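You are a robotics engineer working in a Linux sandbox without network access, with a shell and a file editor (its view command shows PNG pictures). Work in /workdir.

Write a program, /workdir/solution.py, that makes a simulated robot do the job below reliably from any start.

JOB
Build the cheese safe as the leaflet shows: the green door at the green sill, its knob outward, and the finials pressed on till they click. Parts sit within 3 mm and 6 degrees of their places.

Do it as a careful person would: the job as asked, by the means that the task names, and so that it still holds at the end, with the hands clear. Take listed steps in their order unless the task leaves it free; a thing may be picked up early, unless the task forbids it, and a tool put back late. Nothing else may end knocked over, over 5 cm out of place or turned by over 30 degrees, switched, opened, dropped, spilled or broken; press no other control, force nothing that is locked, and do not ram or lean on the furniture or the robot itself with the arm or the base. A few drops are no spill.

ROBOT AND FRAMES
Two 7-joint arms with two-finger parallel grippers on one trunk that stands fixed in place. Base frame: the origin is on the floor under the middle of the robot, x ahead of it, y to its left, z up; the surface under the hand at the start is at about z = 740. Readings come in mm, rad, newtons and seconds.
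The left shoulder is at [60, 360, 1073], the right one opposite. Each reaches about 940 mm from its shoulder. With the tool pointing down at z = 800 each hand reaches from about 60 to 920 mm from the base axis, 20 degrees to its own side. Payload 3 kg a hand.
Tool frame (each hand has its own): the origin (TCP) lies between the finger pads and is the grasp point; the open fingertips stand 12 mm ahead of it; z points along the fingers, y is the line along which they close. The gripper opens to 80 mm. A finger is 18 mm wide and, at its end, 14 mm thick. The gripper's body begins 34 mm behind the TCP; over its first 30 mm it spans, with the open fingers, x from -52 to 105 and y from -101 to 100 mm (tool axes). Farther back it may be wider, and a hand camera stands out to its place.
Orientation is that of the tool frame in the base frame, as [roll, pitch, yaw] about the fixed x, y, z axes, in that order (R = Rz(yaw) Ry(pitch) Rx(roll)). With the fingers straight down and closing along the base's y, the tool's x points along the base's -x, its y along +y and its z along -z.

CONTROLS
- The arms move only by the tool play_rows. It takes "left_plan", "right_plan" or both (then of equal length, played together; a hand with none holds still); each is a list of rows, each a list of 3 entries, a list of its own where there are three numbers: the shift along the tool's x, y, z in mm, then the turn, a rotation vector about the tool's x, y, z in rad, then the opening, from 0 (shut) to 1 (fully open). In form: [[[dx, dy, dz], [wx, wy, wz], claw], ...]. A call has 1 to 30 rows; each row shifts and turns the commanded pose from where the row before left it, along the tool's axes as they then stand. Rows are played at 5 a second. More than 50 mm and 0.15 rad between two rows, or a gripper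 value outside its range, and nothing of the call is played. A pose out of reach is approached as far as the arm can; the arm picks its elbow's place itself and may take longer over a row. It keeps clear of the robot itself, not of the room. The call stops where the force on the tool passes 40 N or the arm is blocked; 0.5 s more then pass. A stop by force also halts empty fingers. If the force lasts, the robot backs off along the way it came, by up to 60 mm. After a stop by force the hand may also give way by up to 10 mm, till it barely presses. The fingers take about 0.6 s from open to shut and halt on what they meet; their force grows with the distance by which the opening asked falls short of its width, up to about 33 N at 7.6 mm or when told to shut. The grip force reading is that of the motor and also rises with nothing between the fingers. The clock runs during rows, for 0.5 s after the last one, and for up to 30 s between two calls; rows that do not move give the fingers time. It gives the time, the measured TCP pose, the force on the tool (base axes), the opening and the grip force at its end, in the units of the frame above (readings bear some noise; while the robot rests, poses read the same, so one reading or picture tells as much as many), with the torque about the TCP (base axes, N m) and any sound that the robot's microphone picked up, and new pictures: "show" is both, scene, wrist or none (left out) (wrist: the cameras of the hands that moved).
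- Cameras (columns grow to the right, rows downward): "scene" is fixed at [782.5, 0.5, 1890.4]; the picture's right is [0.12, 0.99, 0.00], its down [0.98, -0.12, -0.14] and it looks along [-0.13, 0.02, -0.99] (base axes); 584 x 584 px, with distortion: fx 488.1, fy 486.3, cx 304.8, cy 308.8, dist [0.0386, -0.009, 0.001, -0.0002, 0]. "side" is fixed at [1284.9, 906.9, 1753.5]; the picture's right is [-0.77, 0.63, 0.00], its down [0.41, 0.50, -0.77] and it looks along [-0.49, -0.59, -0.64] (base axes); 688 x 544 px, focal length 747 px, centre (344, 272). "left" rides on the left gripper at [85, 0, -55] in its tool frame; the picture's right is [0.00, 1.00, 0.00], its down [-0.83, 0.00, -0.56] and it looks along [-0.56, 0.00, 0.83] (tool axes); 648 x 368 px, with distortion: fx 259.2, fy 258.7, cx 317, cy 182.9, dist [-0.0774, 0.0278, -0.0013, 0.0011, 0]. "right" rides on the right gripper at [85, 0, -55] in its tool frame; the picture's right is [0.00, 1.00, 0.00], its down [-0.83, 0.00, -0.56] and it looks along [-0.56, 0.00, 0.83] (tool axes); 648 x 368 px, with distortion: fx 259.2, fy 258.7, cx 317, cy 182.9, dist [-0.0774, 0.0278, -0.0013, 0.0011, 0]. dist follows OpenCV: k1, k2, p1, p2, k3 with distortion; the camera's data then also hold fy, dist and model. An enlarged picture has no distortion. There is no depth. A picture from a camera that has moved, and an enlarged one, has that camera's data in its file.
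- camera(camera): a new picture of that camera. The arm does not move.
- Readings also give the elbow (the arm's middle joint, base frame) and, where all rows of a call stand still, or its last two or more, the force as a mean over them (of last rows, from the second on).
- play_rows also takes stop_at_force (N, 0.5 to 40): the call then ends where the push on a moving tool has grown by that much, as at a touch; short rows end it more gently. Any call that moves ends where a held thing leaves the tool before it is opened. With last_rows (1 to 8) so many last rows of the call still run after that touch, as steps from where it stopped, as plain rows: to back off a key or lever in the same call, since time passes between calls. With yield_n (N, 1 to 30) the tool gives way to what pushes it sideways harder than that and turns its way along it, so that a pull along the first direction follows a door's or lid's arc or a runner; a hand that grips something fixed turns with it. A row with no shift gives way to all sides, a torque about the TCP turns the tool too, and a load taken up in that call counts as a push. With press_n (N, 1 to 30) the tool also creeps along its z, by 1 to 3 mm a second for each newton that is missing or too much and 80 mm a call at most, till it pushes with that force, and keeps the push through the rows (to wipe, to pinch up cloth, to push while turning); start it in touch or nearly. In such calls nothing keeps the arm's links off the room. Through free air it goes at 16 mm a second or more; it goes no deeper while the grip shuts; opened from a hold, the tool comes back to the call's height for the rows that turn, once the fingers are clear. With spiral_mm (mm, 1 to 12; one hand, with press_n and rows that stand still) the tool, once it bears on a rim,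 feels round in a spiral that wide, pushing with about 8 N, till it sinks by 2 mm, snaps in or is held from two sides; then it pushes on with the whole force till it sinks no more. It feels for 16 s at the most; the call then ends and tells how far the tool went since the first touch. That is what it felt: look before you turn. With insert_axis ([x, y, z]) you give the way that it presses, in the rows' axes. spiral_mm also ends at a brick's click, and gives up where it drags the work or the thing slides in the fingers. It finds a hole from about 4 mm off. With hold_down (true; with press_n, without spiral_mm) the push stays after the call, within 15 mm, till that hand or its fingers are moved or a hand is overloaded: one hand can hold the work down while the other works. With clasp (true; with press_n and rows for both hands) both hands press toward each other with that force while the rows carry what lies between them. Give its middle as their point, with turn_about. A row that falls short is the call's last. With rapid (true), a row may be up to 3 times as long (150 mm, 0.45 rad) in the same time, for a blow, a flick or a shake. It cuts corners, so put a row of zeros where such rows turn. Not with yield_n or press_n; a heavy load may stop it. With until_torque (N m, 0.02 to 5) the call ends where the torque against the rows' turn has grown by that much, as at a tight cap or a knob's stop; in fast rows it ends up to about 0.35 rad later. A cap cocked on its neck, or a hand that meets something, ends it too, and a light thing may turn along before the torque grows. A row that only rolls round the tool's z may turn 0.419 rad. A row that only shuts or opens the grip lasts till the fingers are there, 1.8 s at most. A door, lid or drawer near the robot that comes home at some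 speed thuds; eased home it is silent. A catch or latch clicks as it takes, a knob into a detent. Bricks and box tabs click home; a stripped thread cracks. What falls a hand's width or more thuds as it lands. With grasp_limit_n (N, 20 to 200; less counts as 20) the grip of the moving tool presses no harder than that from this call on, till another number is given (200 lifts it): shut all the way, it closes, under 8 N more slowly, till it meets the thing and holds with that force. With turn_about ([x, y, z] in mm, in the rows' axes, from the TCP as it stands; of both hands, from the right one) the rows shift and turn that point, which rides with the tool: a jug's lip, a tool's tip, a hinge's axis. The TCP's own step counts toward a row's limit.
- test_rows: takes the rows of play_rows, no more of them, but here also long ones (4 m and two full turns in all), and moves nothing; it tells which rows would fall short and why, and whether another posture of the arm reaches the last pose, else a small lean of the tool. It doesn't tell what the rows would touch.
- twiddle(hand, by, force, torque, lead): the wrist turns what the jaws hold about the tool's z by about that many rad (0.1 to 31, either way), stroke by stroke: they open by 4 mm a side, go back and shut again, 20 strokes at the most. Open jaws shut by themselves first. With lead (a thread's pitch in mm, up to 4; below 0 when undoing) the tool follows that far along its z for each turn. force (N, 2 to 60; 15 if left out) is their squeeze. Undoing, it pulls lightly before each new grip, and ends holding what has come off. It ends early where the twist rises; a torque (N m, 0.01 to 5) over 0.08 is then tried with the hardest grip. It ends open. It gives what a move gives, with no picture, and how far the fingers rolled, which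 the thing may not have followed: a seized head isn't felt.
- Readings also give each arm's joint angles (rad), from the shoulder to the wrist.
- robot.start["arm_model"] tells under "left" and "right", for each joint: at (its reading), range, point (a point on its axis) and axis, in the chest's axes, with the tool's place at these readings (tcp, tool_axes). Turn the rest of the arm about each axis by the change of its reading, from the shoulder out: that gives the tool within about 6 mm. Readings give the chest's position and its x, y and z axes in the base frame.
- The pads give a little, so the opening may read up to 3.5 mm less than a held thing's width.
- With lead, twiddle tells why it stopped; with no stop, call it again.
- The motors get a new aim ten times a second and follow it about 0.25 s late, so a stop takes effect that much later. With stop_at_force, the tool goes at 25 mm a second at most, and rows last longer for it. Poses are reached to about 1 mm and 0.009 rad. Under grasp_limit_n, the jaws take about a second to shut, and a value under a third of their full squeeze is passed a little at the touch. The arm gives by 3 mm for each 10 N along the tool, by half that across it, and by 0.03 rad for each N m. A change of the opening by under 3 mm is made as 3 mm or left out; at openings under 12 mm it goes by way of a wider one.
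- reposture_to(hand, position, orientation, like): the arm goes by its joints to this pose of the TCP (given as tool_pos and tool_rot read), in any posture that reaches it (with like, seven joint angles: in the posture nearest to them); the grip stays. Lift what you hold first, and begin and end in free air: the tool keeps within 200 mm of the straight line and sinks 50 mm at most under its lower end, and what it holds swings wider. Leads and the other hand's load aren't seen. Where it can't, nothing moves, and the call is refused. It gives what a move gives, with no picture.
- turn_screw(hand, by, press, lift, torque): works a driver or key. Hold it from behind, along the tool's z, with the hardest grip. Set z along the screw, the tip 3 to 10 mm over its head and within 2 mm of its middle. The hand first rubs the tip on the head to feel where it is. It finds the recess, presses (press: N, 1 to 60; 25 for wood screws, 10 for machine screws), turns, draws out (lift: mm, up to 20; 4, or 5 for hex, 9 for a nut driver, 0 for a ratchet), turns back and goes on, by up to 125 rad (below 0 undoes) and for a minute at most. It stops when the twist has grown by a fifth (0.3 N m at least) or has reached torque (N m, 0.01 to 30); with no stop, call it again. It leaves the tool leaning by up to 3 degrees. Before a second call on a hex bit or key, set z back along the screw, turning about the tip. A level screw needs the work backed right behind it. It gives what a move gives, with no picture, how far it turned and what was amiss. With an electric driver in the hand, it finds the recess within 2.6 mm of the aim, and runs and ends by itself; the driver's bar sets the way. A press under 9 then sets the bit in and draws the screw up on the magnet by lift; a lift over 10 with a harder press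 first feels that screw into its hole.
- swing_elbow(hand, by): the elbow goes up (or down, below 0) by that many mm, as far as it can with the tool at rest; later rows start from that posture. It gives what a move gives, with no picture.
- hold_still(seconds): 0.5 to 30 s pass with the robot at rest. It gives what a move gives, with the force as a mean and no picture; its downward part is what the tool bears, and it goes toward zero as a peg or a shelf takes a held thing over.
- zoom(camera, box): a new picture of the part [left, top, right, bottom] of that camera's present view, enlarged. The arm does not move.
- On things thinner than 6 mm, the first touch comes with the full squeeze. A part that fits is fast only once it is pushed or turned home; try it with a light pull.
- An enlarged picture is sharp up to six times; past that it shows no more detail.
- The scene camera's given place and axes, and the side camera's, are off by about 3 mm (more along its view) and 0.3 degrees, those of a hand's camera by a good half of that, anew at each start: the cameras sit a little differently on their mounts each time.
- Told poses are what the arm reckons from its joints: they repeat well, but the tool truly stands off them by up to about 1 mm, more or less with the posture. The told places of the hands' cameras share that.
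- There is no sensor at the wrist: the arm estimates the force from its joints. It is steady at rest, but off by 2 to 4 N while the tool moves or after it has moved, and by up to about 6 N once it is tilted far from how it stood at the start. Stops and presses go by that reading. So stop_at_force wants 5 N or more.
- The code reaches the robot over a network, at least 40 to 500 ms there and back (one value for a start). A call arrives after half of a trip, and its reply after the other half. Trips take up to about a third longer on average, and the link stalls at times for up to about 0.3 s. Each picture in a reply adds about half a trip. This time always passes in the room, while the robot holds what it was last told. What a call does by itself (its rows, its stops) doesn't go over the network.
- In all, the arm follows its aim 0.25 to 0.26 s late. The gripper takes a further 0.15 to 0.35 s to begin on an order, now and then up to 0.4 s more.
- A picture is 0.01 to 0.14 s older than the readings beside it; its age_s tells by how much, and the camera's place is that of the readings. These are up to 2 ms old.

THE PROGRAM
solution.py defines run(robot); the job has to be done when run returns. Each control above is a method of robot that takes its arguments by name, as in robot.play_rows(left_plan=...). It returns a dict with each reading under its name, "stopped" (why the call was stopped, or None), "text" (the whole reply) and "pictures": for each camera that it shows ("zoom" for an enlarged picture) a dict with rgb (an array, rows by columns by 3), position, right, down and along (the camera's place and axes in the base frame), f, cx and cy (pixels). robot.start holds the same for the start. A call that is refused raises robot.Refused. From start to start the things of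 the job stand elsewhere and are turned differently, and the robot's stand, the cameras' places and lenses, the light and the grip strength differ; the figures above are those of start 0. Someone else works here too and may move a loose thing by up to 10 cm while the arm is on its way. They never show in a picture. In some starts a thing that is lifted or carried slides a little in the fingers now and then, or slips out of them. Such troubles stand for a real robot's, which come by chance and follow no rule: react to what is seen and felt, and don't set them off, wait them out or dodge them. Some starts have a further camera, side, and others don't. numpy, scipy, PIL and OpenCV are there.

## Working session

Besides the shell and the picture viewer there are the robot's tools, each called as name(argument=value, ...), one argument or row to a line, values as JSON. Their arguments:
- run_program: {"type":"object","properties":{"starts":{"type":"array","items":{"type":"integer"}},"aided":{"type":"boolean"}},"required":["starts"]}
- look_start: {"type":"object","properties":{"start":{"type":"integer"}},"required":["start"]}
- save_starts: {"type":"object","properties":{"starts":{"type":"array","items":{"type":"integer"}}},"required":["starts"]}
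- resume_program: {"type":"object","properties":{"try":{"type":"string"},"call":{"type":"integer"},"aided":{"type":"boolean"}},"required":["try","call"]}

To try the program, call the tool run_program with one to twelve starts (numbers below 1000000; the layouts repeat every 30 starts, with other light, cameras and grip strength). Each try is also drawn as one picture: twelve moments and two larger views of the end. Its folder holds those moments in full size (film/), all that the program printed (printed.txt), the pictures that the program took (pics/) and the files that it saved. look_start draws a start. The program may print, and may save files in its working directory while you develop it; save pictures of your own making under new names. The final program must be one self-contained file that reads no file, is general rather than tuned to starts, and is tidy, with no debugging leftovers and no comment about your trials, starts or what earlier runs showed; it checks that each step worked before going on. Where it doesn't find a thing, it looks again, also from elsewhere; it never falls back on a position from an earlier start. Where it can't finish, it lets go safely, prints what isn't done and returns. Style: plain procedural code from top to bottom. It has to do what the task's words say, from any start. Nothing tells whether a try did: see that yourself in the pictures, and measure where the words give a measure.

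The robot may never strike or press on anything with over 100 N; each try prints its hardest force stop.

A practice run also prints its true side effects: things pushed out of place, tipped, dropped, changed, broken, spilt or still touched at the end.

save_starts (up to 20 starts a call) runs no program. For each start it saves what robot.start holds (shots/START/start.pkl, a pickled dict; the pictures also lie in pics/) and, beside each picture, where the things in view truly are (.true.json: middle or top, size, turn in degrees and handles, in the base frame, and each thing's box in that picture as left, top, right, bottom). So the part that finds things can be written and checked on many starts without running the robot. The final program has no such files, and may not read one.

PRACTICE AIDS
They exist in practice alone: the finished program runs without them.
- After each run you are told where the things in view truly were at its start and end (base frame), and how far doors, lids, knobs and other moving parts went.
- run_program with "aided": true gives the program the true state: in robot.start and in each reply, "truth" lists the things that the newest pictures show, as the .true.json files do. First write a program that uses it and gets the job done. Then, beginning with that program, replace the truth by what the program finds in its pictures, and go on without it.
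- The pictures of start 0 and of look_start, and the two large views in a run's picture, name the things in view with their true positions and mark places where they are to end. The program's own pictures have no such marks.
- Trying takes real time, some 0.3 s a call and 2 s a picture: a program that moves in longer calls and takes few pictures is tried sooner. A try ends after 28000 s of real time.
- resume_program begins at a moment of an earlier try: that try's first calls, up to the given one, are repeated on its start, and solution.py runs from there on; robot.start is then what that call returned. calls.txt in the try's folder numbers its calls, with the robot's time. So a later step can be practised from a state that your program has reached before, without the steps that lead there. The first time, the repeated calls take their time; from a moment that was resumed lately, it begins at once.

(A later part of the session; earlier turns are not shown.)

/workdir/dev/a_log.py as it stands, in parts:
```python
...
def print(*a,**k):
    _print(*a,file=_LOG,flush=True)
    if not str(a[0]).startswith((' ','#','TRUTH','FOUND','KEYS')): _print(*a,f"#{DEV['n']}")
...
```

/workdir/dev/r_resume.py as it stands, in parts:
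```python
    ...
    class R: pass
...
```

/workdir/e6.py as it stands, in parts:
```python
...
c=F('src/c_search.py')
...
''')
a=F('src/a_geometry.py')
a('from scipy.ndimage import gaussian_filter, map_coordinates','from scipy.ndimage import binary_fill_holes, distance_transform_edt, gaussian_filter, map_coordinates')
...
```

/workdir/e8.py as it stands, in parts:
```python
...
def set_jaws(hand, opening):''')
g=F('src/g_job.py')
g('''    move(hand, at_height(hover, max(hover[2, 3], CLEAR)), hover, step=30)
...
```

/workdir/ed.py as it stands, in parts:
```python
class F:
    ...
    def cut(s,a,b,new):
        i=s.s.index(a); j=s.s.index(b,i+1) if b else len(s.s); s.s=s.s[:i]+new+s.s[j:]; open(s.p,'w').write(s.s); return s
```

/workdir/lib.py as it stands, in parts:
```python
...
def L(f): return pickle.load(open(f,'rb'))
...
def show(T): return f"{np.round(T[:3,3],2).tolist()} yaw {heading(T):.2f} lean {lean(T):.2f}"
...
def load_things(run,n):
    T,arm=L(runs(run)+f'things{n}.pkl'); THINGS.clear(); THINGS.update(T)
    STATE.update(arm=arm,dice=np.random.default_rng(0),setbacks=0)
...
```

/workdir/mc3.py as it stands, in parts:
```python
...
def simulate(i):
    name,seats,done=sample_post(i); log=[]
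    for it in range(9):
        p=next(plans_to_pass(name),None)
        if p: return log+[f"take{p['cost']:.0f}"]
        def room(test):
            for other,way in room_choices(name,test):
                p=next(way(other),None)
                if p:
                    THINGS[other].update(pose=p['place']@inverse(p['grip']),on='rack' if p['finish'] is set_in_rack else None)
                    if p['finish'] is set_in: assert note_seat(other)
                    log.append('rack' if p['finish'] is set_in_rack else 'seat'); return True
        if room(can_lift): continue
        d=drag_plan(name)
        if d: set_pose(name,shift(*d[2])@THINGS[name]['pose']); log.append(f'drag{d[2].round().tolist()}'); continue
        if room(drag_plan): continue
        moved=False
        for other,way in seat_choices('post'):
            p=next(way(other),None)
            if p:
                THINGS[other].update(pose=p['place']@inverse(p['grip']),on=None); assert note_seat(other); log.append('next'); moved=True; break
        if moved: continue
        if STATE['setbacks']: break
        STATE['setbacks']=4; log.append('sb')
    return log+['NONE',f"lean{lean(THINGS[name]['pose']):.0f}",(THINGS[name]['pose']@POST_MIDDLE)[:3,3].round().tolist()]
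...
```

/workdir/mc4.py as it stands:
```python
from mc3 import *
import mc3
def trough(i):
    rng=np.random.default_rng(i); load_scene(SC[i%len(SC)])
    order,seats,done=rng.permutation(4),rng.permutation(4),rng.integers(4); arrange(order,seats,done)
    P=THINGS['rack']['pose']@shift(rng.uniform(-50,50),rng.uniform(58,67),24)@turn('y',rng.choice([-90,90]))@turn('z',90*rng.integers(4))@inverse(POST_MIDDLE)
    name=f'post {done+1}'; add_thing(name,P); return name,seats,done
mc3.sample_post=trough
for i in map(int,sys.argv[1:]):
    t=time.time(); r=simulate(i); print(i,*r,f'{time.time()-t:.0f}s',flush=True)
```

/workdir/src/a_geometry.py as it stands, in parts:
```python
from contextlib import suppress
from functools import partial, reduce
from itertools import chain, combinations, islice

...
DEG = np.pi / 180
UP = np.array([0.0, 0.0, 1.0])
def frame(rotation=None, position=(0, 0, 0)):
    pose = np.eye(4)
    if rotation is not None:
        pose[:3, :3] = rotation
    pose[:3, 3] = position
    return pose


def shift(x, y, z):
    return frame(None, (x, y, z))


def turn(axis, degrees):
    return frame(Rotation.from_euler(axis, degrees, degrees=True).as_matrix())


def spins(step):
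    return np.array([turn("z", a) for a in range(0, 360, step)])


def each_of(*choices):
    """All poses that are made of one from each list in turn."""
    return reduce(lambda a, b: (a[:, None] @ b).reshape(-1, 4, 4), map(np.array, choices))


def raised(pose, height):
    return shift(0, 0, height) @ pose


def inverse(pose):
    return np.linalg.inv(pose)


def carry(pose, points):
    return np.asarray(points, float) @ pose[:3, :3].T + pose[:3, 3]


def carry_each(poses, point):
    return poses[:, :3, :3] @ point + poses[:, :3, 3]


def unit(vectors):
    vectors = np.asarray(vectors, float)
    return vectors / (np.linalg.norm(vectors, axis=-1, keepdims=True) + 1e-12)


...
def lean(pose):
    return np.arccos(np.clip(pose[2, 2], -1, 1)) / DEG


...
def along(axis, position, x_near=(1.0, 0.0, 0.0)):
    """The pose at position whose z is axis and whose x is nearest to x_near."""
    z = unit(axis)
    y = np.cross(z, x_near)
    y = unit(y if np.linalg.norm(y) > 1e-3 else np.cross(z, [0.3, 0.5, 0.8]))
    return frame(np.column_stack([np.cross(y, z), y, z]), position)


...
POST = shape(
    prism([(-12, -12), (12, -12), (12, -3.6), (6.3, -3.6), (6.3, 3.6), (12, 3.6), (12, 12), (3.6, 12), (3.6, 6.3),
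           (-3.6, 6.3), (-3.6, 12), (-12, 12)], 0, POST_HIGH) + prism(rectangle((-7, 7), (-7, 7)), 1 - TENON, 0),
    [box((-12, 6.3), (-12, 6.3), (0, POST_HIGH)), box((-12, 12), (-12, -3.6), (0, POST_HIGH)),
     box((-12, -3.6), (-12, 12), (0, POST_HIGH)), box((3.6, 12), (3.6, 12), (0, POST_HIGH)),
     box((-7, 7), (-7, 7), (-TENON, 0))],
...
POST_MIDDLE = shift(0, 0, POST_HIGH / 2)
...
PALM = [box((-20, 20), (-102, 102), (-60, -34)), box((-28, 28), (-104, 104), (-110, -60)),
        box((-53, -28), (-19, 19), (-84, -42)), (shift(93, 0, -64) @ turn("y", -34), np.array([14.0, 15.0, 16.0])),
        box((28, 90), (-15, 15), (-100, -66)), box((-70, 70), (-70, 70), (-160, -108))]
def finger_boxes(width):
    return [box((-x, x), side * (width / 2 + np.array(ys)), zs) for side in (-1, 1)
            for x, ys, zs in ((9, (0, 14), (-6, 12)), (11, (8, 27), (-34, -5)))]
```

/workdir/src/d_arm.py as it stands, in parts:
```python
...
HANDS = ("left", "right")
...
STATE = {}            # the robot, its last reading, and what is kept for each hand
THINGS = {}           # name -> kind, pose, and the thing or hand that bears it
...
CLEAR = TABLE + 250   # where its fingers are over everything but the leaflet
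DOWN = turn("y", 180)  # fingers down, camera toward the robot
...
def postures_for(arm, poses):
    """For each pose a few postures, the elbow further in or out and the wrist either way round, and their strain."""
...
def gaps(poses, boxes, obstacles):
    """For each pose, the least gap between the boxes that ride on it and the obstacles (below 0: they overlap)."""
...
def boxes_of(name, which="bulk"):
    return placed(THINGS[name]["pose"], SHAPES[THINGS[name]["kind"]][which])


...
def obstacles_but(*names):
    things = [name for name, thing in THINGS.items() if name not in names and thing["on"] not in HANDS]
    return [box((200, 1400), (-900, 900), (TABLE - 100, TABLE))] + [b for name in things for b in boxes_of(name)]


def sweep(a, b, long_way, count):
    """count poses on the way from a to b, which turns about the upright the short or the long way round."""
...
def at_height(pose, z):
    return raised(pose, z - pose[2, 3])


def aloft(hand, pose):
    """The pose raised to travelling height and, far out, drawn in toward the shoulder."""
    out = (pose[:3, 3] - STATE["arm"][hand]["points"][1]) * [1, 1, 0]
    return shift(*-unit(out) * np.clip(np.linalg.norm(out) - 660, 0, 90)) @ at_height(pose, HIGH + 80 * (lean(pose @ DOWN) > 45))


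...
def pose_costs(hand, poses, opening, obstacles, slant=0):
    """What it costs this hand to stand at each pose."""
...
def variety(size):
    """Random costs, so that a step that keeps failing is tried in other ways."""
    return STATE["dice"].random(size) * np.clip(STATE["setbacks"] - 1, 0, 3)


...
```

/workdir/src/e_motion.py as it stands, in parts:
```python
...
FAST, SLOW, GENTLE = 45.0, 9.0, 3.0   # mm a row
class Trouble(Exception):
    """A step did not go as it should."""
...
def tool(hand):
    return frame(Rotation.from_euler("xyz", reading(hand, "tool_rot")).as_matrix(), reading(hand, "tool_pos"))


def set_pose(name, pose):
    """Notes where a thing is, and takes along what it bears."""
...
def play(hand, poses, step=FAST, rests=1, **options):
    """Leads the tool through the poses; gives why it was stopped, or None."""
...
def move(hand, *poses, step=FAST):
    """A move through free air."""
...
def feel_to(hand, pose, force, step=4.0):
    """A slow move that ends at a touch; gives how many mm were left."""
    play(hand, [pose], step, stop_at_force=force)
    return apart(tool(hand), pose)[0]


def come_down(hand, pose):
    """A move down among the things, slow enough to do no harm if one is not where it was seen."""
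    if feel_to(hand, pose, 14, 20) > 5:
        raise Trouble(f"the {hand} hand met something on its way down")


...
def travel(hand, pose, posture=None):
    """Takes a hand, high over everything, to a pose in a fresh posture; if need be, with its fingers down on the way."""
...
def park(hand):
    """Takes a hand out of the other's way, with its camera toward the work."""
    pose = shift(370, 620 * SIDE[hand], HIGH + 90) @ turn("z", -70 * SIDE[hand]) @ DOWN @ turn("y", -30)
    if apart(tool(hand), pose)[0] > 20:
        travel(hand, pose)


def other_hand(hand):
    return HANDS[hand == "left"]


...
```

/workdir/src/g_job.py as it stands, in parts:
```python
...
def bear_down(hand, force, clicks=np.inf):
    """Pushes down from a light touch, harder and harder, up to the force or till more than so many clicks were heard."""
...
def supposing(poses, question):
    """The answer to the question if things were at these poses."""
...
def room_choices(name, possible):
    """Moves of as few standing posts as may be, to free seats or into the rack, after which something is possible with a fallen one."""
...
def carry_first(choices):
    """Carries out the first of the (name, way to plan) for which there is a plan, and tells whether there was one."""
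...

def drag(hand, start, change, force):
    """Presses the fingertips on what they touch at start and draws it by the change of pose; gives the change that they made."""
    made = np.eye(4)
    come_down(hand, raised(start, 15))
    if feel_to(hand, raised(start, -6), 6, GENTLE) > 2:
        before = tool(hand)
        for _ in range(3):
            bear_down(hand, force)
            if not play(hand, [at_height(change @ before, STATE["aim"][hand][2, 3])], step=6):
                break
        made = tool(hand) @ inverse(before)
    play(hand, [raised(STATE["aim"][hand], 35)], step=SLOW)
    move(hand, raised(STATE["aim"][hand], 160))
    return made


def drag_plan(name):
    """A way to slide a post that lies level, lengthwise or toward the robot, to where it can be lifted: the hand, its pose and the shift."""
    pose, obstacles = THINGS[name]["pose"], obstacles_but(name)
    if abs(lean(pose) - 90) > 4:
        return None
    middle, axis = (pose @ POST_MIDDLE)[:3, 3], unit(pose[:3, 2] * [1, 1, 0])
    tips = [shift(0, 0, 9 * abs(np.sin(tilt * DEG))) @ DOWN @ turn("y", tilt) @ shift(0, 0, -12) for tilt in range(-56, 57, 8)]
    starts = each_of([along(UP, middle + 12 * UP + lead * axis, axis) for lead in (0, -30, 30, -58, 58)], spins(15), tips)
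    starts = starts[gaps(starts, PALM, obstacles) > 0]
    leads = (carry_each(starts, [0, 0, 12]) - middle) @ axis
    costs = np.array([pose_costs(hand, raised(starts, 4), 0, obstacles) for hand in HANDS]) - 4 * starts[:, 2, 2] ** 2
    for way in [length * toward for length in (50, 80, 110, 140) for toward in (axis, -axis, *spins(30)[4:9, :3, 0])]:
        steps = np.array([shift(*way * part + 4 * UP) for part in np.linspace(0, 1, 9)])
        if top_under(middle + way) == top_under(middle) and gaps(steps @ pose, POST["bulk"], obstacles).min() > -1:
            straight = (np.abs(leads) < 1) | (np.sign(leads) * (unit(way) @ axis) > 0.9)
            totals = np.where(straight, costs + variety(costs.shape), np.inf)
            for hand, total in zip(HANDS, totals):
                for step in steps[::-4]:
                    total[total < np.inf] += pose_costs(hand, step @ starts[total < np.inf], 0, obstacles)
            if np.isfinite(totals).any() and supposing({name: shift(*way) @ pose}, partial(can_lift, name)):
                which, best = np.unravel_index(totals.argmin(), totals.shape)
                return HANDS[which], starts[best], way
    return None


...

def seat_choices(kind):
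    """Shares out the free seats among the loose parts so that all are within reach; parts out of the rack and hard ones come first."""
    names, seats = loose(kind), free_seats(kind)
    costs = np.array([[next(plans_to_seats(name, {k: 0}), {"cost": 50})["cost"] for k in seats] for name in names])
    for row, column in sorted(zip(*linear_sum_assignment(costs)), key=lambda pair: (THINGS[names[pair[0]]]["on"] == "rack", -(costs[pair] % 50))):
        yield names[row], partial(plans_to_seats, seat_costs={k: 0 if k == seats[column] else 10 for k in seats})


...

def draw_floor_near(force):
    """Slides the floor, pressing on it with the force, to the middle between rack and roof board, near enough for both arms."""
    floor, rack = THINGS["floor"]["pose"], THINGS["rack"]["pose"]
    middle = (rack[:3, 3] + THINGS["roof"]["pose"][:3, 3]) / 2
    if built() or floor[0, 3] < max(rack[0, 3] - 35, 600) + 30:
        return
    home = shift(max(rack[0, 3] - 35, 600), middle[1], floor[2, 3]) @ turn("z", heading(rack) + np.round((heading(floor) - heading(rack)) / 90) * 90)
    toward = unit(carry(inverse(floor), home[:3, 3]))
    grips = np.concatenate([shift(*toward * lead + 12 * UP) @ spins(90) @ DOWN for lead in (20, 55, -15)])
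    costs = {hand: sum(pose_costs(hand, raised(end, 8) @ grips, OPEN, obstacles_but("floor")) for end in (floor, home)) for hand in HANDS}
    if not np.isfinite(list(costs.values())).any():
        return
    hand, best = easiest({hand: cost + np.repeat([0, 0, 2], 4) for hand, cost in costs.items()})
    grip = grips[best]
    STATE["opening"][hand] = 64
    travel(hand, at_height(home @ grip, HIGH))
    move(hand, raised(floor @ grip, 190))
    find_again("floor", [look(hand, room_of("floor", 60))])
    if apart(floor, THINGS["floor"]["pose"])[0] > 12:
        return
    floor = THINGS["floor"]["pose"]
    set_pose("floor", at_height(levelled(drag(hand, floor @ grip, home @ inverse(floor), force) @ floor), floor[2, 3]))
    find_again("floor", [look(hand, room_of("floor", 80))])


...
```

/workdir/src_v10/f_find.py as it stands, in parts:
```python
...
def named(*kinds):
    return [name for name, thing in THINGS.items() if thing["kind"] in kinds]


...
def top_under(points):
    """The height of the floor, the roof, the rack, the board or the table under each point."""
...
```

```bash
cd /workdir; cat mc.py | head -60; sed -n 1,3p lib.py; cp -r src src_v11; (timeout 560 python3 mc3.py $(seq 0 2 200) > o1.txt 2>&1 & timeout 560 python3 mc3.py $(seq 1 2 200) > o2.txt 2>&1; wait); cat o1.txt o2.txt
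```

```text
from lib import *
import sys
SC=[0,2,6,10,18,23,27,32,33,34,36,38,39,40,45,46,52,53,55,57]
def arrange(order,seats,done):
    """done posts in the safe, the next fallen, the rest in the rack"""
    for j,(s,k) in enumerate(zip(order,seats)):
        n=f'post {j+1}'
        if j<done: add_thing(n,THINGS['floor']['pose']@SEATS['post'][k],'floor'); THINGS[n]['seat']=k
        elif j>done: add_thing(n,THINGS['rack']['pose']@shift(RACK_SLOTS[s],100,26),'rack')
        else: THINGS.pop(n,None)
def sample_post(i):
    rng=np.random.default_rng(i); load_scene(SC[i%len(SC)])
    order,seats,done=rng.permutation(4),rng.permutation(4),rng.integers(4); arrange(order,seats,done)
    a=carry(THINGS['rack']['pose'],(RACK_SLOTS[order[done]],100,26)); b=(THINGS['floor']['pose']@SEATS['post'][seats[done]])[:3,3]
    ob=obstacles_but()
    for _ in range(999):
        u=np.clip(rng.uniform(-.3,1.3),0,1); foot=a+(b-a)*u+rng.normal(size=3)*15; th=rng.uniform(0,360)*DEG; d=np.array([np.cos(th),np.sin(th),0])
        mid=foot+d*rng.uniform(40,150); th+=rng.normal()*.3; d=np.array([np.cos(th),np.sin(th),0])*rng.choice([1,1,1,-1])
        ss=np.arange(-70,71,7); pts=mid+d*ss[:,None]; pts[:,2]=800; top=np.max([top_under(pts+np.cross(d,UP)*e) for e in (-11,0,11)],0)
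        best=min(((np.max(top-m*ss)),m) for m in np.linspace(-.3,.3,61)); 
        P=along(d+UP*best[1],(mid[0],mid[1],best[0]+12),UP)@turn('z',90*rng.integers(4))@inverse(POST_MIDDLE)
        if gaps(raised(P,1.5)[None],POST['bulk'],ob)[0]>0 and mid[0]>430-200*(abs(mid[1]-a[1])<60): break
    name=f'post {done+1}'; add_thing(name,P); return name,seats,done
def solvable(i,way):
    name,seats,done=sample_post(i); rest=[n for n in named('post') if THINGS[n]['on']=='rack']; free=list(seats[done:])
    for step in range(len(rest)+1):
        for sb in (0,4):
            STATE['setbacks']=sb
            if sb and step<len(rest): continue
            p=next(way(name),None)
            if p: return step+sb*10,p
        if step<len(rest):
            k=free.pop(); add_thing(rest[step],THINGS['floor']['pose']@SEATS['post'][k],'floor'); THINGS[rest[step]]['seat']=k
    return None,None
if __name__=='__main__':
    for i in map(int,sys.argv[1:]):
        t=time.time(); st,p=solvable(i,plans_to_pass); print(i,'NONE' if p is None else f"{st}c{p['cost']:.0f}",f'{time.time()-t:.0f}s |',flush=True)
import glob,pickle,json,time
for _f in sorted(glob.glob('/workdir/src/*.py')): exec(compile(open(_f).read(),_f,'exec'))
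from PIL import Image
22 seat take6 17s
26 seat seat take1 27s
30 next sb take13 40s
42 seat seat take6 37s
54 seat take12 6s
62 seat take4 13s
64 rack take3 13s
70 seat take6 9s
82 seat take4 13s
84 seat take9 9s
96 seat take7 8s
120 seat take3 22s
134 seat take7 8s
176 seat take1 12s
182 seat take6 10s
196 seat take5 17s
200 seat take2 20s
7 sb NONE lean90 [883.0, -139.0, 752.0] 143s
19 seat take3 15s
31 seat take6 10s
37 seat seat take8 28s
41 seat take9 16s
69 seat take6 13s
83 seat take6 22s
87 seat take7 11s
97 seat seat take11 23s
125 seat take4 12s
127 seat take4 10s
135 next next sb NONE lean101 [818.0, -186.0, 766.0] 58s
141 seat drag[110.0, -2.0, -0.0] take5 80s
```

```bash
cd /workdir; cat ed.py; python3 - <<'E'
from ed import F
g=F('src/g_job.py')
g.cut('def drag(hand, start, change, force):','def seat_choices(kind):','''def push_starts(name, behind):
    """Poses of the shut fingers just behind a lying post, which is ahead of the pose behind, and each hand's cost for them."""
    tips = [shift(0, 0, 9 * abs(np.sin(tilt * DEG))) @ DOWN @ turn("y", tilt) @ shift(0, 0, -12) for tilt in range(-56, 57, 8)]
    starts = each_of([behind @ shift(-back, aside, -2) for back in (20, 34) for aside in (0, -5, 5)], spins(30), tips)
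    starts = starts[gaps(starts, PALM + finger_boxes(0), obstacles_but()) > 0]
    costs = np.array([pose_costs(hand, starts, 0, obstacles_but()) for hand in HANDS]) - 4 * starts[:, 2, 2] ** 2
    return starts, costs + variety(costs.shape)


def push_plan(name):
    """A way to push a post that lies level, by an end or a side, to well past where it can be lifted:
    the hand, its poses before and after, and the post's shift."""
    pose, obstacles = THINGS[name]["pose"], obstacles_but(name)
    if abs(lean(pose) - 90) > 4:
        return None
    middle = along(UP, (pose @ POST_MIDDLE)[:3, 3], pose[:3, 2])
    faces = [middle @ spin @ shift(-half, 0, 0) for spin, half in zip(spins(90), (82, 12, 98, 12))]
    starts_at = cache(lambda k: push_starts(name, faces[k]))
    for length, k in product(range(50, 231, 20), range(4)):
        toward = faces[k][:3, 0]
        steps = np.array([shift(*toward * length * part) for part in np.linspace(0, 1, 9)])
        borne = top_under(middle[:3, 3] + toward * (length + 15)) == top_under(middle[:3, 3])
        if not borne or gaps(raised(steps @ pose, 4), POST["bulk"], obstacles).min() < -1:
            continue
        starts, costs = starts_at(k)
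        totals = costs.copy()
        for (hand, total), step in product(zip(HANDS, totals), steps[:0:-2]):
            total[total < np.inf] += pose_costs(hand, step @ starts[total < np.inf], 0, obstacles)
        if np.isfinite(totals).any() and supposing({name: shift(*toward * (length - 25)) @ pose}, partial(can_lift, name)):
            which, best = np.unravel_index(totals.argmin(), totals.shape)
            slack = gaps(starts[best][None], finger_boxes(0), boxes_of(name))[0]
            return HANDS[which], starts[best], shift(*toward * (length + slack)) @ starts[best], steps[-1]
    return None


def push_out(name):
    """Pushes a lying post to where it can be lifted, if there is a way to; it then has to be looked for again."""
    plan = push_plan(name)
    if plan:
        hand, start, end, change = plan
        postures, costs = postures_for(STATE["arm"][hand], start[None])
        park(other_hand(hand))
        STATE["opening"][hand] = 0
        travel(hand, aloft(hand, start), postures[0, costs.argmin()])
        move(hand, at_height(start, CLEAR))
        come_down(hand, raised(start, 25))
        if feel_to(hand, start, 6) < 4 and feel_to(hand, end, 8) < 30:
            set_pose(name, change @ THINGS[name]["pose"])
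        move(hand, shift(*6 * unit(start[:3, 3] - end[:3, 3])) @ STATE["aim"][hand], step=SLOW)
        move(hand, at_height(STATE["aim"][hand], CLEAR), step=20)
        raise Trouble(f"the {name} had to be pushed")


def get_at(name):
    """Does the next thing that helps a hand to a fallen post, and tells whether there was one."""
    return carry_first(room_choices(name, can_lift)) or push_out(name) or carry_first(room_choices(name, push_plan))


''')
g('''def draw_floor_near(force):''','''def drag(hand, start, change, force):
    """Presses the fingertips on what they touch at start and draws it by the change of pose; gives the change that they made."""
    made = np.eye(4)
    come_down(hand, raised(start, 15))
    if feel_to(hand, raised(start, -6), 6, GENTLE) > 2:
        before = tool(hand)
        for _ in range(3):
            bear_down(hand, force)
            if not play(hand, [at_height(change @ before, STATE["aim"][hand][2, 3])], step=6):
                break
        made = tool(hand) @ inverse(before)
    play(hand, [raised(STATE["aim"][hand], 35)], step=SLOW)
    move(hand, raised(STATE["aim"][hand], 160))
    return made


def draw_floor_near(force):''')
a=F('src/a_geometry.py')
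a('from functools import partial, reduce','from functools import cache, partial, reduce')
a('from itertools import chain, combinations, islice','from itertools import chain, combinations, islice, product')
m=F('mc3.py')
m('''        d=drag_plan(name)
        if d: set_pose(name,shift(*d[2])@THINGS[name]['pose']); log.append(f'drag{d[2].round().tolist()}'); continue
        if room(drag_plan): continue''','''        d=push_plan(name)
        if d: set_pose(name,d[3]@THINGS[name]['pose']); log.append(f'push{d[3][:3,3].round().tolist()} {d[0]} t{lean(d[1]@DOWN):.0f}'); continue
        if room(push_plan): continue''')
E
python3 --version; (timeout 560 python3 mc4.py $(seq 0 2 23) > o1.txt 2>&1 & timeout 560 python3 mc4.py $(seq 1 2 23) > o2.txt 2>&1; wait); cat o1.txt o2.txt
```

```text
class F:
    def __init__(s,p): s.p='/workdir/'+p; s.s=open(s.p).read()
    def __call__(s,a,b):
        assert s.s.count(a)==1,(s.s.count(a),a)
        s.s=s.s.replace(a,b); open(s.p,'w').write(s.s); return s
    def cut(s,a,b,new):
        i=s.s.index(a); j=s.s.index(b,i+1) if b else len(s.s); s.s=s.s[:i]+new+s.s[j:]; open(s.p,'w').write(s.s); return s
Python 3.13.15
0 seat seat seat push[90.0, -0.0, 0.0] left t24 take10 129s
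2 next next sb NONE lean90 [679.0, -180.0, 764.0] 136s
4 next next next sb seat NONE lean90 [680.0, -183.0, 764.0] 213s
1 sb NONE lean90 [650.0, -333.0, 764.0] 123s
3 seat seat seat push[110.0, 0.0, 0.0] left t24 take6 165s
5 next sb NONE lean90 [725.0, 233.0, 764.0] 91s
7 sb NONE lean90 [651.0, -180.0, 764.0] 109s
9 seat push[90.0, 0.0, 0.0] right t48 take9 44s
```

```bash
cd /workdir; cat > t89.py <<'E'
import sys
ids=list(map(int,sys.argv[1:])); sys.argv=sys.argv[:1]
from mc4 import *
for i in ids:
    name,seats,done=trough(i)
    for o in named('post'):
        if o!=name and THINGS[o]['on']=='rack': del THINGS[o]
    pose=THINGS[name]['pose']; R=inverse(THINGS['rack']['pose'])
    print(i,'done',done,'mid in rack',carry(R@pose,[0,0,70]).round(),'floor in rack',(R@THINGS['floor']['pose'])[:3,3].round(),'rack',show(THINGS['rack']['pose']),[ (R@THINGS[o]['pose'])[:2,3].round().tolist() for o in named('post') if o!=name])
    middle = along(UP, (pose @ POST_MIDDLE)[:3, 3], pose[:3, 2])
    faces = [middle @ spin @ shift(-half, 0, 0) for spin, half in zip(spins(90), (82, 12, 98, 12))]
    obstacles=obstacles_but(name)
    for k in (0,2):
        t=time.time(); starts,costs=push_starts(name,faces[k]); toward=faces[k][:3,0]
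        print('  k',k,toward.round(1),len(starts),np.isfinite(costs).sum(1),f'{time.time()-t:.1f}s')
        for length in range(50,231,20):
            borne = top_under(middle[:3, 3] + toward * (length + 15)) == top_under(middle[:3, 3])
            if not borne: break
            steps = np.array([shift(*toward * length * part) for part in np.linspace(0, 1, 9)])
            totals=costs.copy()
            for (hand, total), step in product(zip(HANDS, totals), steps[:0:-2]):
                total[total < np.inf] += pose_costs(hand, step @ starts[total < np.inf], 0, obstacles)
            t=time.time()
            print('     ',length,round(gaps(raised(steps @ pose, 4), POST["bulk"], obstacles).min(),1),np.isfinite(totals).sum(1),supposing({name: shift(*toward * (length - 25)) @ pose}, partial(can_lift, name)),f'{time.time()-t:.1f}s')
E
(timeout 560 python3 t89.py 7 1 2 > o1.txt 2>&1 & timeout 560 python3 t89.py 5 4 > o2.txt 2>&1; wait); cat o1.txt o2.txt
```

```text
7 done 3 mid in rack [-20.  66.  24.] floor in rack [-33. 277.  24.] rack [670.28, -245.47, 740.0] yaw -0.19 lean 0.00 [[46.0, 357.0], [-114.0, 356.0], [-113.0, 196.0]]
  k 0 [-1.  0.  0.] 65 [0 6] 0.5s
      50 2.1 [0 0] False 1.1s
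      70 2.1 [0 0] False 1.1s
      90 2.1 [0 0] True 0.8s
  k 2 [ 1. -0.  0.] 148 [84 96] 0.4s
      50 2.1 [1 1] False 1.1s
      70 2.1 [0 0] False 1.1s
      90 2.1 [0 0] False 1.0s
      110 2.1 [0 0] False 1.0s
      130 2.1 [0 0] False 1.2s
1 done 3 mid in rack [-19.  62.  24.] floor in rack [-17. 275.  24.] rack [669.71, -394.57, 740.0] yaw 0.56 lean 0.00 [[-105.0, 346.0], [54.0, 363.0], [-88.0, 187.0]]
  k 0 [-1. -0.  0.] 80 [0 1] 0.3s
      50 4.0 [0 0] False 1.1s
      70 4.0 [0 0] False 1.0s
      90 4.0 [0 0] False 1.7s
  k 2 [1. 0. 0.] 139 [ 4 81] 0.4s
      50 4.0 [0 0] False 1.1s
      70 4.0 [0 0] False 1.0s
      90 4.0 [0 0] False 1.1s
      110 4.0 [0 0] False 1.1s
      130 4.0 [0 0] False 1.2s
2 done 1 mid in rack [10. 65. 24.] floor in rack [-12. 276.  24.] rack [669.27, -244.58, 740.0] yaw 0.06 lean 0.00 [[68.0, 355.0]]
  k 0 [-1. -0.  0.] 105 [0 0] 0.4s
      50 3.4 [0 0] False 1.0s
      70 3.4 [0 0] False 1.0s
      90 3.4 [0 0] False 1.0s
      110 3.4 [0 0] True 0.8s
      130 3.4 [0 0] True 0.9s
  k 2 [1. 0. 0.] 67 [26 22] 0.4s
      50 3.4 [2 4] False 1.0s
      70 3.4 [2 4] False 1.0s
      90 3.4 [2 4] False 1.1s
      110 3.4 [2 4] False 1.3s
5 done 2 mid in rack [-45.  61.  24.] floor in rack [ 32. 277.  24.] rack [679.96, 294.41, 740.0] yaw -179.96 lean 0.00 [[111.0, 357.0], [-49.0, 356.0]]
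  k 0 [1. 0. 0.] 58 [34 19] 0.5s
      50 4.0 [6 0] False 1.0s
      70 4.0 [6 0] False 1.3s
  k 2 [-1. -0.  0.] 328 [10  0] 0.7s
      50 4.0 [0 0] False 1.1s
      70 4.0 [0 0] False 1.1s
      90 4.0 [0 0] False 1.0s
      110 4.0 [0 0] False 1.0s
      130 4.0 [0 0] False 1.1s
      150 4.0 [0 0] True 0.8s
4 done 0 mid in rack [11. 61. 24.] floor in rack [  5. 269.  24.] rack [669.68, -244.73, 740.0] yaw 0.13 lean 0.00 []
  k 0 [1. 0. 0.] 60 [25 28] 0.3s
      50 4.0 [2 6] False 1.0s
      70 4.0 [2 6] False 1.0s
      90 4.0 [2 6] False 1.2s
      110 4.0 [1 6] False 1.2s
  k 2 [-1. -0.  0.] 196 [0 8] 0.5s
      50 4.0 [0 0] False 1.0s
      70 4.0 [0 0] False 1.0s
      90 4.0 [0 0] False 1.1s
      110 4.0 [0 0] True 0.8s
      130 4.0 [0 0] True 1.0s
```

```bash
cd /workdir; python3 - <<'E'
from ed import F
g=F('src/g_job.py')
g.cut('def push_starts(name, behind):','def push_plan(name):','''def push_starts(face):
    """Poses of the shut fingers just behind a face of a lying post (x points into it), and each hand's cost for them."""
    tips = [shift(0, 0, 9 * abs(np.sin(tilt * DEG)) + 14 * abs(np.sin(roll * DEG))) @ turn("x", roll) @ DOWN @ turn("y", tilt) @ shift(0, 0, -12)
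            for tilt in range(-56, 57, 4) for roll in (0, -12, 12)]
    starts = each_of([face @ shift(-22, aside, height) for aside in (0, -5, 5) for height in (-2, 2, 6)], spins(90), tips)
    starts = starts[gaps(starts, PALM + finger_boxes(0), obstacles_but()) > 0]
    costs = np.array([pose_costs(hand, starts, 0, obstacles_but()) for hand in HANDS]) + carry_each(starts, [0, 0, 12])[:, 2] / 4
    return starts, costs + variety(costs.shape)


''')
g('push_starts(name, faces[k])','push_starts(faces[k])')
g('''            slack = gaps(starts[best][None], finger_boxes(0), boxes_of(name))[0]
''','''            slack = np.argmax(gaps(np.array([shift(*toward * mm) @ starts[best] for mm in range(60)]), finger_boxes(0), boxes_of(name)) < 0)
''')
E
sed -i 's/push_starts(name,faces/push_starts(faces/' t89.py
(timeout 560 python3 t89.py 7 1 2 > o1.txt 2>&1 & timeout 560 python3 t89.py 5 4 > o2.txt 2>&1; wait); cat o1.txt o2.txt
```

```text
7 done 3 mid in rack [-20.  66.  24.] floor in rack [-33. 277.  24.] rack [670.28, -245.47, 740.0] yaw -0.19 lean 0.00 [[46.0, 357.0], [-114.0, 356.0], [-113.0, 196.0]]
  k 0 [-1.  0.  0.] 364 [ 0 30] 1.5s
      50 2.1 [0 0] False 1.1s
      70 2.1 [0 0] False 1.0s
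      90 2.1 [0 0] True 0.8s
  k 2 [ 1. -0.  0.] 661 [401 424] 1.9s
      50 2.1 [4 4] False 1.1s
      70 2.1 [0 0] False 1.1s
      90 2.1 [0 0] False 1.1s
      110 2.1 [0 0] False 1.1s
      130 2.1 [0 0] False 1.3s
1 done 3 mid in rack [-19.  62.  24.] floor in rack [-17. 275.  24.] rack [669.71, -394.57, 740.0] yaw 0.56 lean 0.00 [[-105.0, 346.0], [54.0, 363.0], [-88.0, 187.0]]
  k 0 [-1. -0.  0.] 383 [ 0 15] 1.4s
      50 4.0 [0 0] False 1.1s
      70 4.0 [0 0] False 1.2s
      90 4.0 [0 0] False 1.8s
  k 2 [1. 0. 0.] 678 [ 14 394] 2.0s
      50 4.0 [0 0] False 1.1s
      70 4.0 [0 0] False 1.1s
      90 4.0 [0 0] False 1.1s
      110 4.0 [0 0] False 1.1s
      130 4.0 [0 0] False 1.3s
2 done 1 mid in rack [10. 65. 24.] floor in rack [-12. 276.  24.] rack [669.27, -244.58, 740.0] yaw 0.06 lean 0.00 [[68.0, 355.0]]
  k 0 [-1. -0.  0.] 687 [0 7] 1.6s
      50 3.4 [0 7] False 1.0s
      70 3.4 [0 7] False 1.0s
      90 3.4 [0 7] False 1.0s
      110 3.4 [0 7] True 0.8s
      130 3.4 [0 7] True 0.9s
  k 2 [1. 0. 0.] 507 [194 237] 1.5s
      50 3.4 [54 50] False 1.0s
      70 3.4 [54 44] False 1.0s
      90 3.4 [40 36] False 1.2s
      110 3.4 [36 36] False 1.4s
5 done 2 mid in rack [-45.  61.  24.] floor in rack [ 32. 277.  24.] rack [679.96, 294.41, 740.0] yaw -179.96 lean 0.00 [[111.0, 357.0], [-49.0, 356.0]]
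  k 0 [1. 0. 0.] 388 [134  75] 1.6s
      50 4.0 [32  6] False 1.1s
      70 4.0 [32  0] False 1.2s
  k 2 [-1. -0.  0.] 1276 [56  0] 2.5s
      50 4.0 [0 0] False 1.0s
      70 4.0 [0 0] False 1.2s
      90 4.0 [0 0] False 1.1s
      110 4.0 [0 0] False 1.1s
      130 4.0 [0 0] False 1.1s
      150 4.0 [0 0] True 0.8s
4 done 0 mid in rack [11. 61. 24.] floor in rack [  5. 269.  24.] rack [669.68, -244.73, 740.0] yaw 0.13 lean 0.00 []
  k 0 [1. 0. 0.] 301 [ 79 152] 1.2s
      50 4.0 [36 42] False 1.0s
      70 4.0 [25 34] False 1.1s
      90 4.0 [24 32] False 1.2s
      110 4.0 [14 32] False 1.2s
  k 2 [-1. -0.  0.] 984 [ 0 34] 2.1s
      50 4.0 [0 0] False 1.0s
      70 4.0 [0 0] False 1.0s
      90 4.0 [0 0] False 1.0s
      110 4.0 [0 0] True 0.8s
      130 4.0 [0 0] True 1.0s
```

```bash
cd /workdir; cat > t90.py <<'E'
from lib import *
C=L('runs/042_start6/calls.pkl'); print(type(C),len(C)); c=C[46]; print({k:(v if k!='reply' and len(str(v))<200 else '...') for k,v in c.items()} if isinstance(c,dict) else [str(x)[:300] for x in c])
E
python3 t90.py; sed -n 26,28p lib.py; cat dev/a_*.py | head -60
```

```text
<class 'list'> 1579
['play_rows', "{'right_plan': [[[2.409701482196454, -0.1059221823912809, -8.410982062635592], [0.0, 0.0, 0.0], 0.0], [[2.409701482196454, -0.1059221823912809, -8.410982062635592], [0.0, 0.0, 0.0], 0.0], [[2.409701482196454, -0.1059221823912809, -8.410982062635592], [0.0, 0.0, 0.0], 0.0], [[2.409701482196454, -0.10", '{\'stopped\': None, \'text\': "time: 568.2\\nleft_tool_pos: [369.9, 620.1, 1160.0]\\nleft_tool_rot: [-3.138, 0.522, 1.922]\\nleft_force: [-1.5, -0.4, -0.8]\\nleft_torque: [-0.05, 0.07, 0.16]\\nleft_width: 79.5\\nleft_grasp_force: 0.1\\nleft_joint angles: [-0.925, -0.33, 0.009, 2.197, 0.435, 1.578, -2.203]\\nlef']
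def load_things(run,n):
    T,arm=L(runs(run)+f'things{n}.pkl'); THINGS.clear(); THINGS.update(T)
    STATE.update(arm=arm,dice=np.random.default_rng(0),setbacks=0)


# ================================================================ DEV
import pickle, time as _time
_print=print
_LOG=open('log.txt','w')
def print(*a,**k):
    _print(*a,file=_LOG,flush=True)
    if not str(a[0]).startswith((' ','#','TRUTH','FOUND','KEYS')): _print(*a,f"#{DEV['n']}")
DEV={'seen':set(),'n':0,'pic':0,'fits':[],'t0':_time.time()}
def _show(T): return f"{np.round(T[:3,3],1).tolist()} y{heading(T):.1f} l{lean(T):.1f}"
class _Robot:
    def __init__(s,r): s.r=r; s.start=r.start; s.Refused=r.Refused
    def __getattr__(s,n):
        f=getattr(s.r,n)
        def g(**k):
            DEV['n']+=1
            try: r=f(**k)
            except s.r.Refused as e:
                print(f"    #{DEV['n']} {n} REFUSED {str(e)[:200]}"); raise
            if n=='test_rows':
                if 'every row is in reach' not in r['text']: print('    test_rows',r['text'][:400].replace('\n',' / '))
                DEV['tr']=1; return r
            DEV.setdefault('calls',[]).append((n,k,{a:b for a,b in r.items() if a not in('pictures','truth')}))
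            for c,p in (r.get('pictures') or {}).items(): p['tag']=DEV['pic']; DEV['pic']+=1
            if 'truth' in r and r['truth']:
                DEV['truth']=r['truth']
                new=[x for x in r['truth'] if 'centre' in x and (x['name'],str(x['centre']),x.get('tilt')) not in DEV['seen']]
                DEV['seen']|={(x['name'],str(x['centre']),x.get('tilt')) for x in new}
                if not r.get('pictures'): new=[x for x in new if min(np.linalg.norm(np.array(x['centre'])-r[h+'_tool_pos']) for h in HANDS)>110]
                if new: print(f"      true#{DEV['n']}",'; '.join(f"{x['name'].split()[-1]} {[int(v) for v in x['centre']]} {x.get('yaw') or 0:.0f}"+(f" t{x['tilt']:.0f}" if x.get('tilt') else '') for x in new))
            ex=[l for l in r['text'].split('\n') if l and not l.startswith(('left_','right_','chest','time','left joints','right joints','truth','stops so far'))]
            if n in('play_rows','reposture_to','hold_still') and (r['stopped'] or ex):
                h='left' if 'left_plan' in k or k.get('hand')=='left' else 'right'
                print(f"    #{DEV['n']} {h[0]} {r[h+'_tool_pos']} F{r[h+'_force']} w{r[h+'_width']} {({a:b for a,b in k.items() if 'plan' not in a and a!='insert_axis'} if n=='play_rows' else n)} | "+' / '.join(ex).replace('the force on the tool changed by as much as was asked','TOUCH').replace("; the commanded pose now lies on the row's line, as far along as the tool got",'')[:260])
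            return r
        return g
_as_view=as_view
def as_view(p,correction=(0,0,0)):
    v=_as_view(p,correction); v['tag']=p.get('tag'); return v
def _kind(model): return next((k for k,m in SHAPES.items() if m['edges'].shape==model['edges'].shape and np.allclose(m['edges'],model['edges'],atol=1e-4)),'comb')
_fit=fit
def fit(views,model,pose,spread,axes=None,others=()):
    P,s=_fit(views,model,pose,spread,axes,others)
    if not DEV.get('quiet'):
        A=pose if axes is None else axes; D=inverse(A)@P@inverse(pose)@A
        kind=_kind(model)
        print(f"    fit{len(DEV['fits'])} {kind} {[v.get('tag') for v in views]} s{s:.2f} d{np.round(D[:3,3],1).tolist()} r{np.round(rotvec(D[:3,:3])/DEG,1).tolist()} -> {_show(P)}")
        DEV['fits'].append(dict(views=[{k:x for k,x in v.items() if k!='rgb'} for v in views],model=kind if kind!='comb' else model,pose=pose,spread=spread,axes=axes,others=others,result=P))
    return P,s
_approach=approach
def approach(name,plans):
    p=_approach(name,plans)
    print(f"#{DEV['n']} t{STATE['reading']['time']:.0f} plan {name}:", f"{p['hand']} c{p['cost']:.1f} to {p['finish'].__name__} {p['place'][:2,3].round().tolist()} h{p['grip'][2,3]:.0f} tilt {lean(p['pick']@DOWN):.0f}/{lean(p['place']@DOWN):.0f} yaw {heading(p['pick']@DOWN):.0f}/{heading(p['place']@DOWN):.0f} q{p['posture'].round(1).tolist()} w{p['thick']}")
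    return p
_run=run
def run(robot):
    for c,p in (robot.start.get('pictures') or {}).items(): p['tag']=f'000_{c}'
    DEV['truth']=robot.start.get('truth'); DEV['seen']={(x['name'],str(x.get('centre')),x.get('tilt')) for x in DEV['truth'] or []}
    try: _run(_Robot(robot))
```

```bash
cd /workdir; cat > t90.py <<'E'
from lib import *
C=L('runs/042_start6/calls.pkl')
def T(r,h): return frame(Rotation.from_euler('xyz',r[h+'_tool_rot']).as_matrix(),r[h+'_tool_pos'])
n=0
for i,(name,k,r) in enumerate(C[:260]):
    if name=='play_rows' and k.get('stop_at_force')==6 and r['stopped']:
        n+=1
        a=T(r,'right'); b=T(C[i+1][2],'right')
        load_things('042_start6',[1,1,3,4,5][n-1])
        R=THINGS['rack']['pose']; 
        if n==1: set_pose('rack',shift(619.2,-196.1,740))
        ob=[x for nm in named('panel','door') for x in boxes_of(nm)]
        g=gaps(sweep(a,b,0,14),PALM,ob)
        print(i,'rack',THINGS['rack']['pose'][:2,3].round(),a[:3,3].round(),b[:3,3].round(),'tilt',round(lean(a@DOWN)),'z',a[:3,2].round(2),'F end',C[i+1][2]['right_force'],g.round().tolist())
E
python3 t90.py
```

```text
43 rack [ 619. -196.] [ 607. -133.  790.] [ 607. -133.  790.] tilt 16 z [ 0.   -0.27 -0.96] F end [-1.6, 0.5, 3.5] [5.0, 5.0, 5.0, 5.0, 5.0, 5.0, 5.0, 5.0, 5.0, 5.0, 5.0, 5.0, 5.0, 5.0]
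132 rack [ 710. -196.] [ 712. -132.  789.] [ 574. -136.  789.] tilt 8 z [ 0.   -0.14 -0.99] F end [3.6, -0.2, -1.2] [9.0, -0.0, -10.0, -18.0, -8.0, 2.0, 9.0, 9.0, 1.0, -9.0, -19.0, -10.0, 0.0, 9.0]
182 rack [ 614. -200.] [ 696. -134.  790.] [ 806. -134.  790.] tilt 16 z [ 0.01 -0.28 -0.96] F end [-6.9, 0.8, 0.5] [-3.0, -10.0, -18.0, -11.0, -4.0, 4.0, 12.0, 13.0, 17.0, 21.0, 21.0, 21.0, 21.0, 21.0]
231 rack [ 711. -201.] [ 701. -134.  790.] [ 701. -134.  790.] tilt 16 z [ 0.   -0.28 -0.96] F end [-4.0, -0.7, 9.8] [7.0, 7.0, 7.0, 7.0, 7.0, 7.0, 7.0, 7.0, 7.0, 7.0, 7.0, 7.0, 7.0, 7.0]
```

```bash
cd /workdir; cp src_v11/*.py src/; python3 - <<'E'
from ed import F
g=F('src/g_job.py')
g.cut('def drag_plan(name):','def get_at(name):','''def drag_plan(name):
    """A way to slide a post that lies level, lengthwise, to well past where it can be lifted: the hand, its pose and the shift."""
    pose, obstacles = THINGS[name]["pose"], obstacles_but(name)
    if abs(lean(pose) - 90) > 4:
        return None
    middle = along(UP, (pose @ POST_MIDDLE)[:3, 3], pose[:3, 2])
    tips = [shift(0, 0, 9 * abs(np.sin(tilt * DEG))) @ DOWN @ turn("y", tilt) @ shift(0, 0, -12) for tilt in range(-56, 57, 4)]
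    starts = each_of([middle @ shift(lead, aside, 12) for lead in (0, -25, 25, -50, 50) for aside in (0, -6, 6)], spins(30), tips)
    spots = carry_each(starts, [0, 0, 12] + 9 * np.sign(starts[:, 2, :1]) * 0)
    return None


''')
E
cp src_v11/*.py src/; python3 - <<'E'
from ed import F
g=F('/src/g_job.py'[1:])
g.cut('def drag_plan(name):','def get_at(name):','''def drag_plan(name):
    """A way to slide a post that lies level, lengthwise, to well past where it can be lifted: the hand, its pose and the shift."""
    pose, obstacles = THINGS[name]["pose"], obstacles_but(name)
    if abs(lean(pose) - 90) > 4:
        return None
    middle = along(UP, (pose @ POST_MIDDLE)[:3, 3], pose[:3, 2])
    corners = [DOWN @ turn("y", tilt) @ shift(9 * np.sign(tilt), 0, -12) for tilt in range(-56, 57, 4)]
    spots = [middle @ shift(lead, aside, 12) for lead in (0, -25, 25, -50, 50) for aside in (0, -6, 6)]
    starts, spots = each_of(spots, spins(30), corners), np.repeat(spots, 12 * len(corners), 0)[:, :3, 3]
    free = {sign: np.ones(len(starts), bool) for sign in (-1, 1)}
    for length, sign in product(range(0, 221, 10), free):
        way, live = middle[:3, 0] * sign * length, free[sign]
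        live &= (top_under(np.vstack([middle[:3, 3], *spots]) + way * 1.05) == top_under(middle[:3, 3]))[[[0], range(1, len(spots) + 1)][1]]
    return None


''')
E
cp src_v11/*.py src/; python3 - <<'E'
from lib import *
for tilt in (-30,30):
    P=DOWN@turn('y',tilt); print(tilt,carry(P,[(9,0,12),(-9,0,12)]).round(1).tolist())
E
```

```text
-30 [[-1.8, 0.0, -14.9], [13.8, 0.0, -5.9]]
30 [[-13.8, 0.0, -5.9], [1.8, 0.0, -14.9]]
```

```bash
cd /workdir; python3 - <<'E'
from ed import F
g=F('src/g_job.py')
g.cut('def drag_plan(name):','def get_at(name):','''def drag_plan(name):
    """A way to slide a post that lies level, lengthwise, to well past where it can be lifted: the hand, its pose and the shift."""
    pose, obstacles = THINGS[name]["pose"], obstacles_but(name)
    middle = along(UP, (pose @ POST_MIDDLE)[:3, 3], pose[:3, 2])
    borne = [x for x in range(-300, 301, 5) if top_under(carry(middle, (x, 0, 0))) == top_under(middle[:3, 3])]
    tips = [DOWN @ turn("y", tilt) @ shift(9 * np.sign(tilt), 0, -12) for tilt in range(-56, 57, 4)]
    for length in sorted([*range(-210, -49, 20), *range(50, 211, 20)], key=abs) if abs(lean(pose) - 90) < 4 else ():
        steps = np.array([shift(*middle[:3, 0] * x) for x in np.linspace(0, length, abs(length) // 10 + 1)])
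        leads = [lead for lead in (0, -25, 25, -50, 50) if all(lead + x + spare in borne for x in (0, length) for spare in (-10, 10))]
        if 0 not in leads or gaps(raised(steps @ pose, 4), POST["bulk"], obstacles).min() < -1:
            continue
        if not supposing({name: steps[-3] @ pose}, partial(can_lift, name)):
            continue
        starts = each_of([middle @ shift(lead, aside, 12) for lead in leads for aside in (0, -6, 6)], spins(30), tips)
        for step in steps:
            starts = starts[gaps(step @ starts, PALM + finger_boxes(0), obstacles) > 4]
        costs = np.array([sum(pose_costs(hand, step @ starts, 0, obstacles) for step in steps[[0, len(steps) // 2, -1]]) for hand in HANDS])
        if np.isfinite(costs).any():
            which, best = np.unravel_index((costs + variety(costs.shape)).argmin(), costs.shape)
            return HANDS[which], starts[best], steps[-1]
    return None


def drag_out(name):
    """Slides a lying post to where it can be lifted, if there is a way to; it then has to be looked for again."""
    plan = drag_plan(name)
    if plan:
        hand, start, change = plan
        postures, costs = postures_for(STATE["arm"][hand], start[None])
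        park(other_hand(hand))
        STATE["opening"][hand] = 0
        travel(hand, aloft(hand, start), postures[0, costs.argmin()])
        move(hand, at_height(start, CLEAR))
        set_pose(name, drag(hand, start, change, 7) @ THINGS[name]["pose"])
        raise Trouble(f"the {name} had to be slid out")


''')
m=F('mc3.py')
m('''        d=push_plan(name)
        if d: set_pose(name,d[3]@THINGS[name]['pose']); log.append(f'push{d[3][:3,3].round().tolist()} {d[0]} t{lean(d[1]@DOWN):.0f}'); continue
        if room(push_plan): continue''','''        d=drag_plan(name)
        if d: set_pose(name,d[2]@THINGS[name]['pose']); log.append(f'drag{d[2][:3,3].round().tolist()} {d[0]} t{lean(d[1]@DOWN):.0f}'); continue
        if room(drag_plan): continue''')
E
(timeout 570 python3 mc4.py $(seq 0 2 23) > o1.txt 2>&1 & timeout 570 python3 mc4.py $(seq 1 2 23) > o2.txt 2>&1; wait); cat o1.txt o2.txt
```

```text
0 seat seat drag[-130.0, 0.0, -0.0] right t52 take6 317s
1 seat drag[-90.0, -1.0, 0.0] right t48 take11 131s
3 seat seat drag[110.0, 0.0, -0.0] right t56 take6 295s
```

```bash
cd /workdir; cat > t91.py <<'E'
import sys,cProfile,pstats
ids=list(map(int,sys.argv[1:])); sys.argv=sys.argv[:1]
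from mc4 import *
for i in ids:
    name,seats,done=trough(i)
    pr=cProfile.Profile(); pr.enable(); d=drag_plan(name); pr.disable(); print(d and d[0]); pstats.Stats(pr).sort_stats('cumtime').print_stats(9)
    for o in named('post'):
        if o!=name and THINGS[o]['on']=='rack': del THINGS[o]
    pr=cProfile.Profile(); pr.enable(); d=drag_plan(name); pr.disable(); print(d and d[0]); pstats.Stats(pr).sort_stats('cumtime').print_stats(9)
E
timeout 500 python3 t91.py 2 | grep -v "^$" | cut -c1-150
```

```text
None
         4557285 function calls in 15.512 seconds
   Ordered by: cumulative time
   List reduced from 197 to 9 due to restriction <9>
   ncalls  tottime  percall  cumtime  percall filename:lineno(function)
        1    0.006    0.006   15.512   15.512 /workdir/src/g_job.py:543(drag_plan)
        9    0.000    0.000   13.110    1.457 /workdir/src/g_job.py:441(supposing)
        9    0.000    0.000   13.110    1.457 /workdir/src/g_job.py:458(can_lift)
        9    0.000    0.000   13.110    1.457 {built-in method builtins.next}
    14135    5.141    0.000   12.042    0.001 /workdir/src/d_arm.py:72(gaps)
       11    0.072    0.007    8.294    0.754 /workdir/src/d_arm.py:189(carry_plans)
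     4565    0.066    0.000    6.809    0.001 /workdir/src/d_arm.py:152(pose_costs)
    13594    0.089    0.000    6.760    0.000 /workdir/src/d_arm.py:146(way_gaps)
        7    0.053    0.008    4.816    0.688 /workdir/src/d_arm.py:212(hemmed_plans)
right
         3905140 function calls in 11.299 seconds
   Ordered by: cumulative time
   List reduced from 199 to 9 due to restriction <9>
   ncalls  tottime  percall  cumtime  percall filename:lineno(function)
        1    0.003    0.003   11.299   11.299 /workdir/src/g_job.py:543(drag_plan)
        8    0.000    0.000    9.998    1.250 /workdir/src/g_job.py:441(supposing)
        8    0.000    0.000    9.998    1.250 /workdir/src/g_job.py:458(can_lift)
        8    0.000    0.000    9.998    1.250 {built-in method builtins.next}
    12444    3.475    0.000    8.288    0.001 /workdir/src/d_arm.py:72(gaps)
        9    0.062    0.007    6.223    0.691 /workdir/src/d_arm.py:189(carry_plans)
     4053    0.055    0.000    5.474    0.001 /workdir/src/d_arm.py:152(pose_costs)
    12074    0.075    0.000    5.274    0.000 /workdir/src/d_arm.py:146(way_gaps)
        7    0.065    0.009    3.774    0.539 /workdir/src/d_arm.py:212(hemmed_plans)
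```

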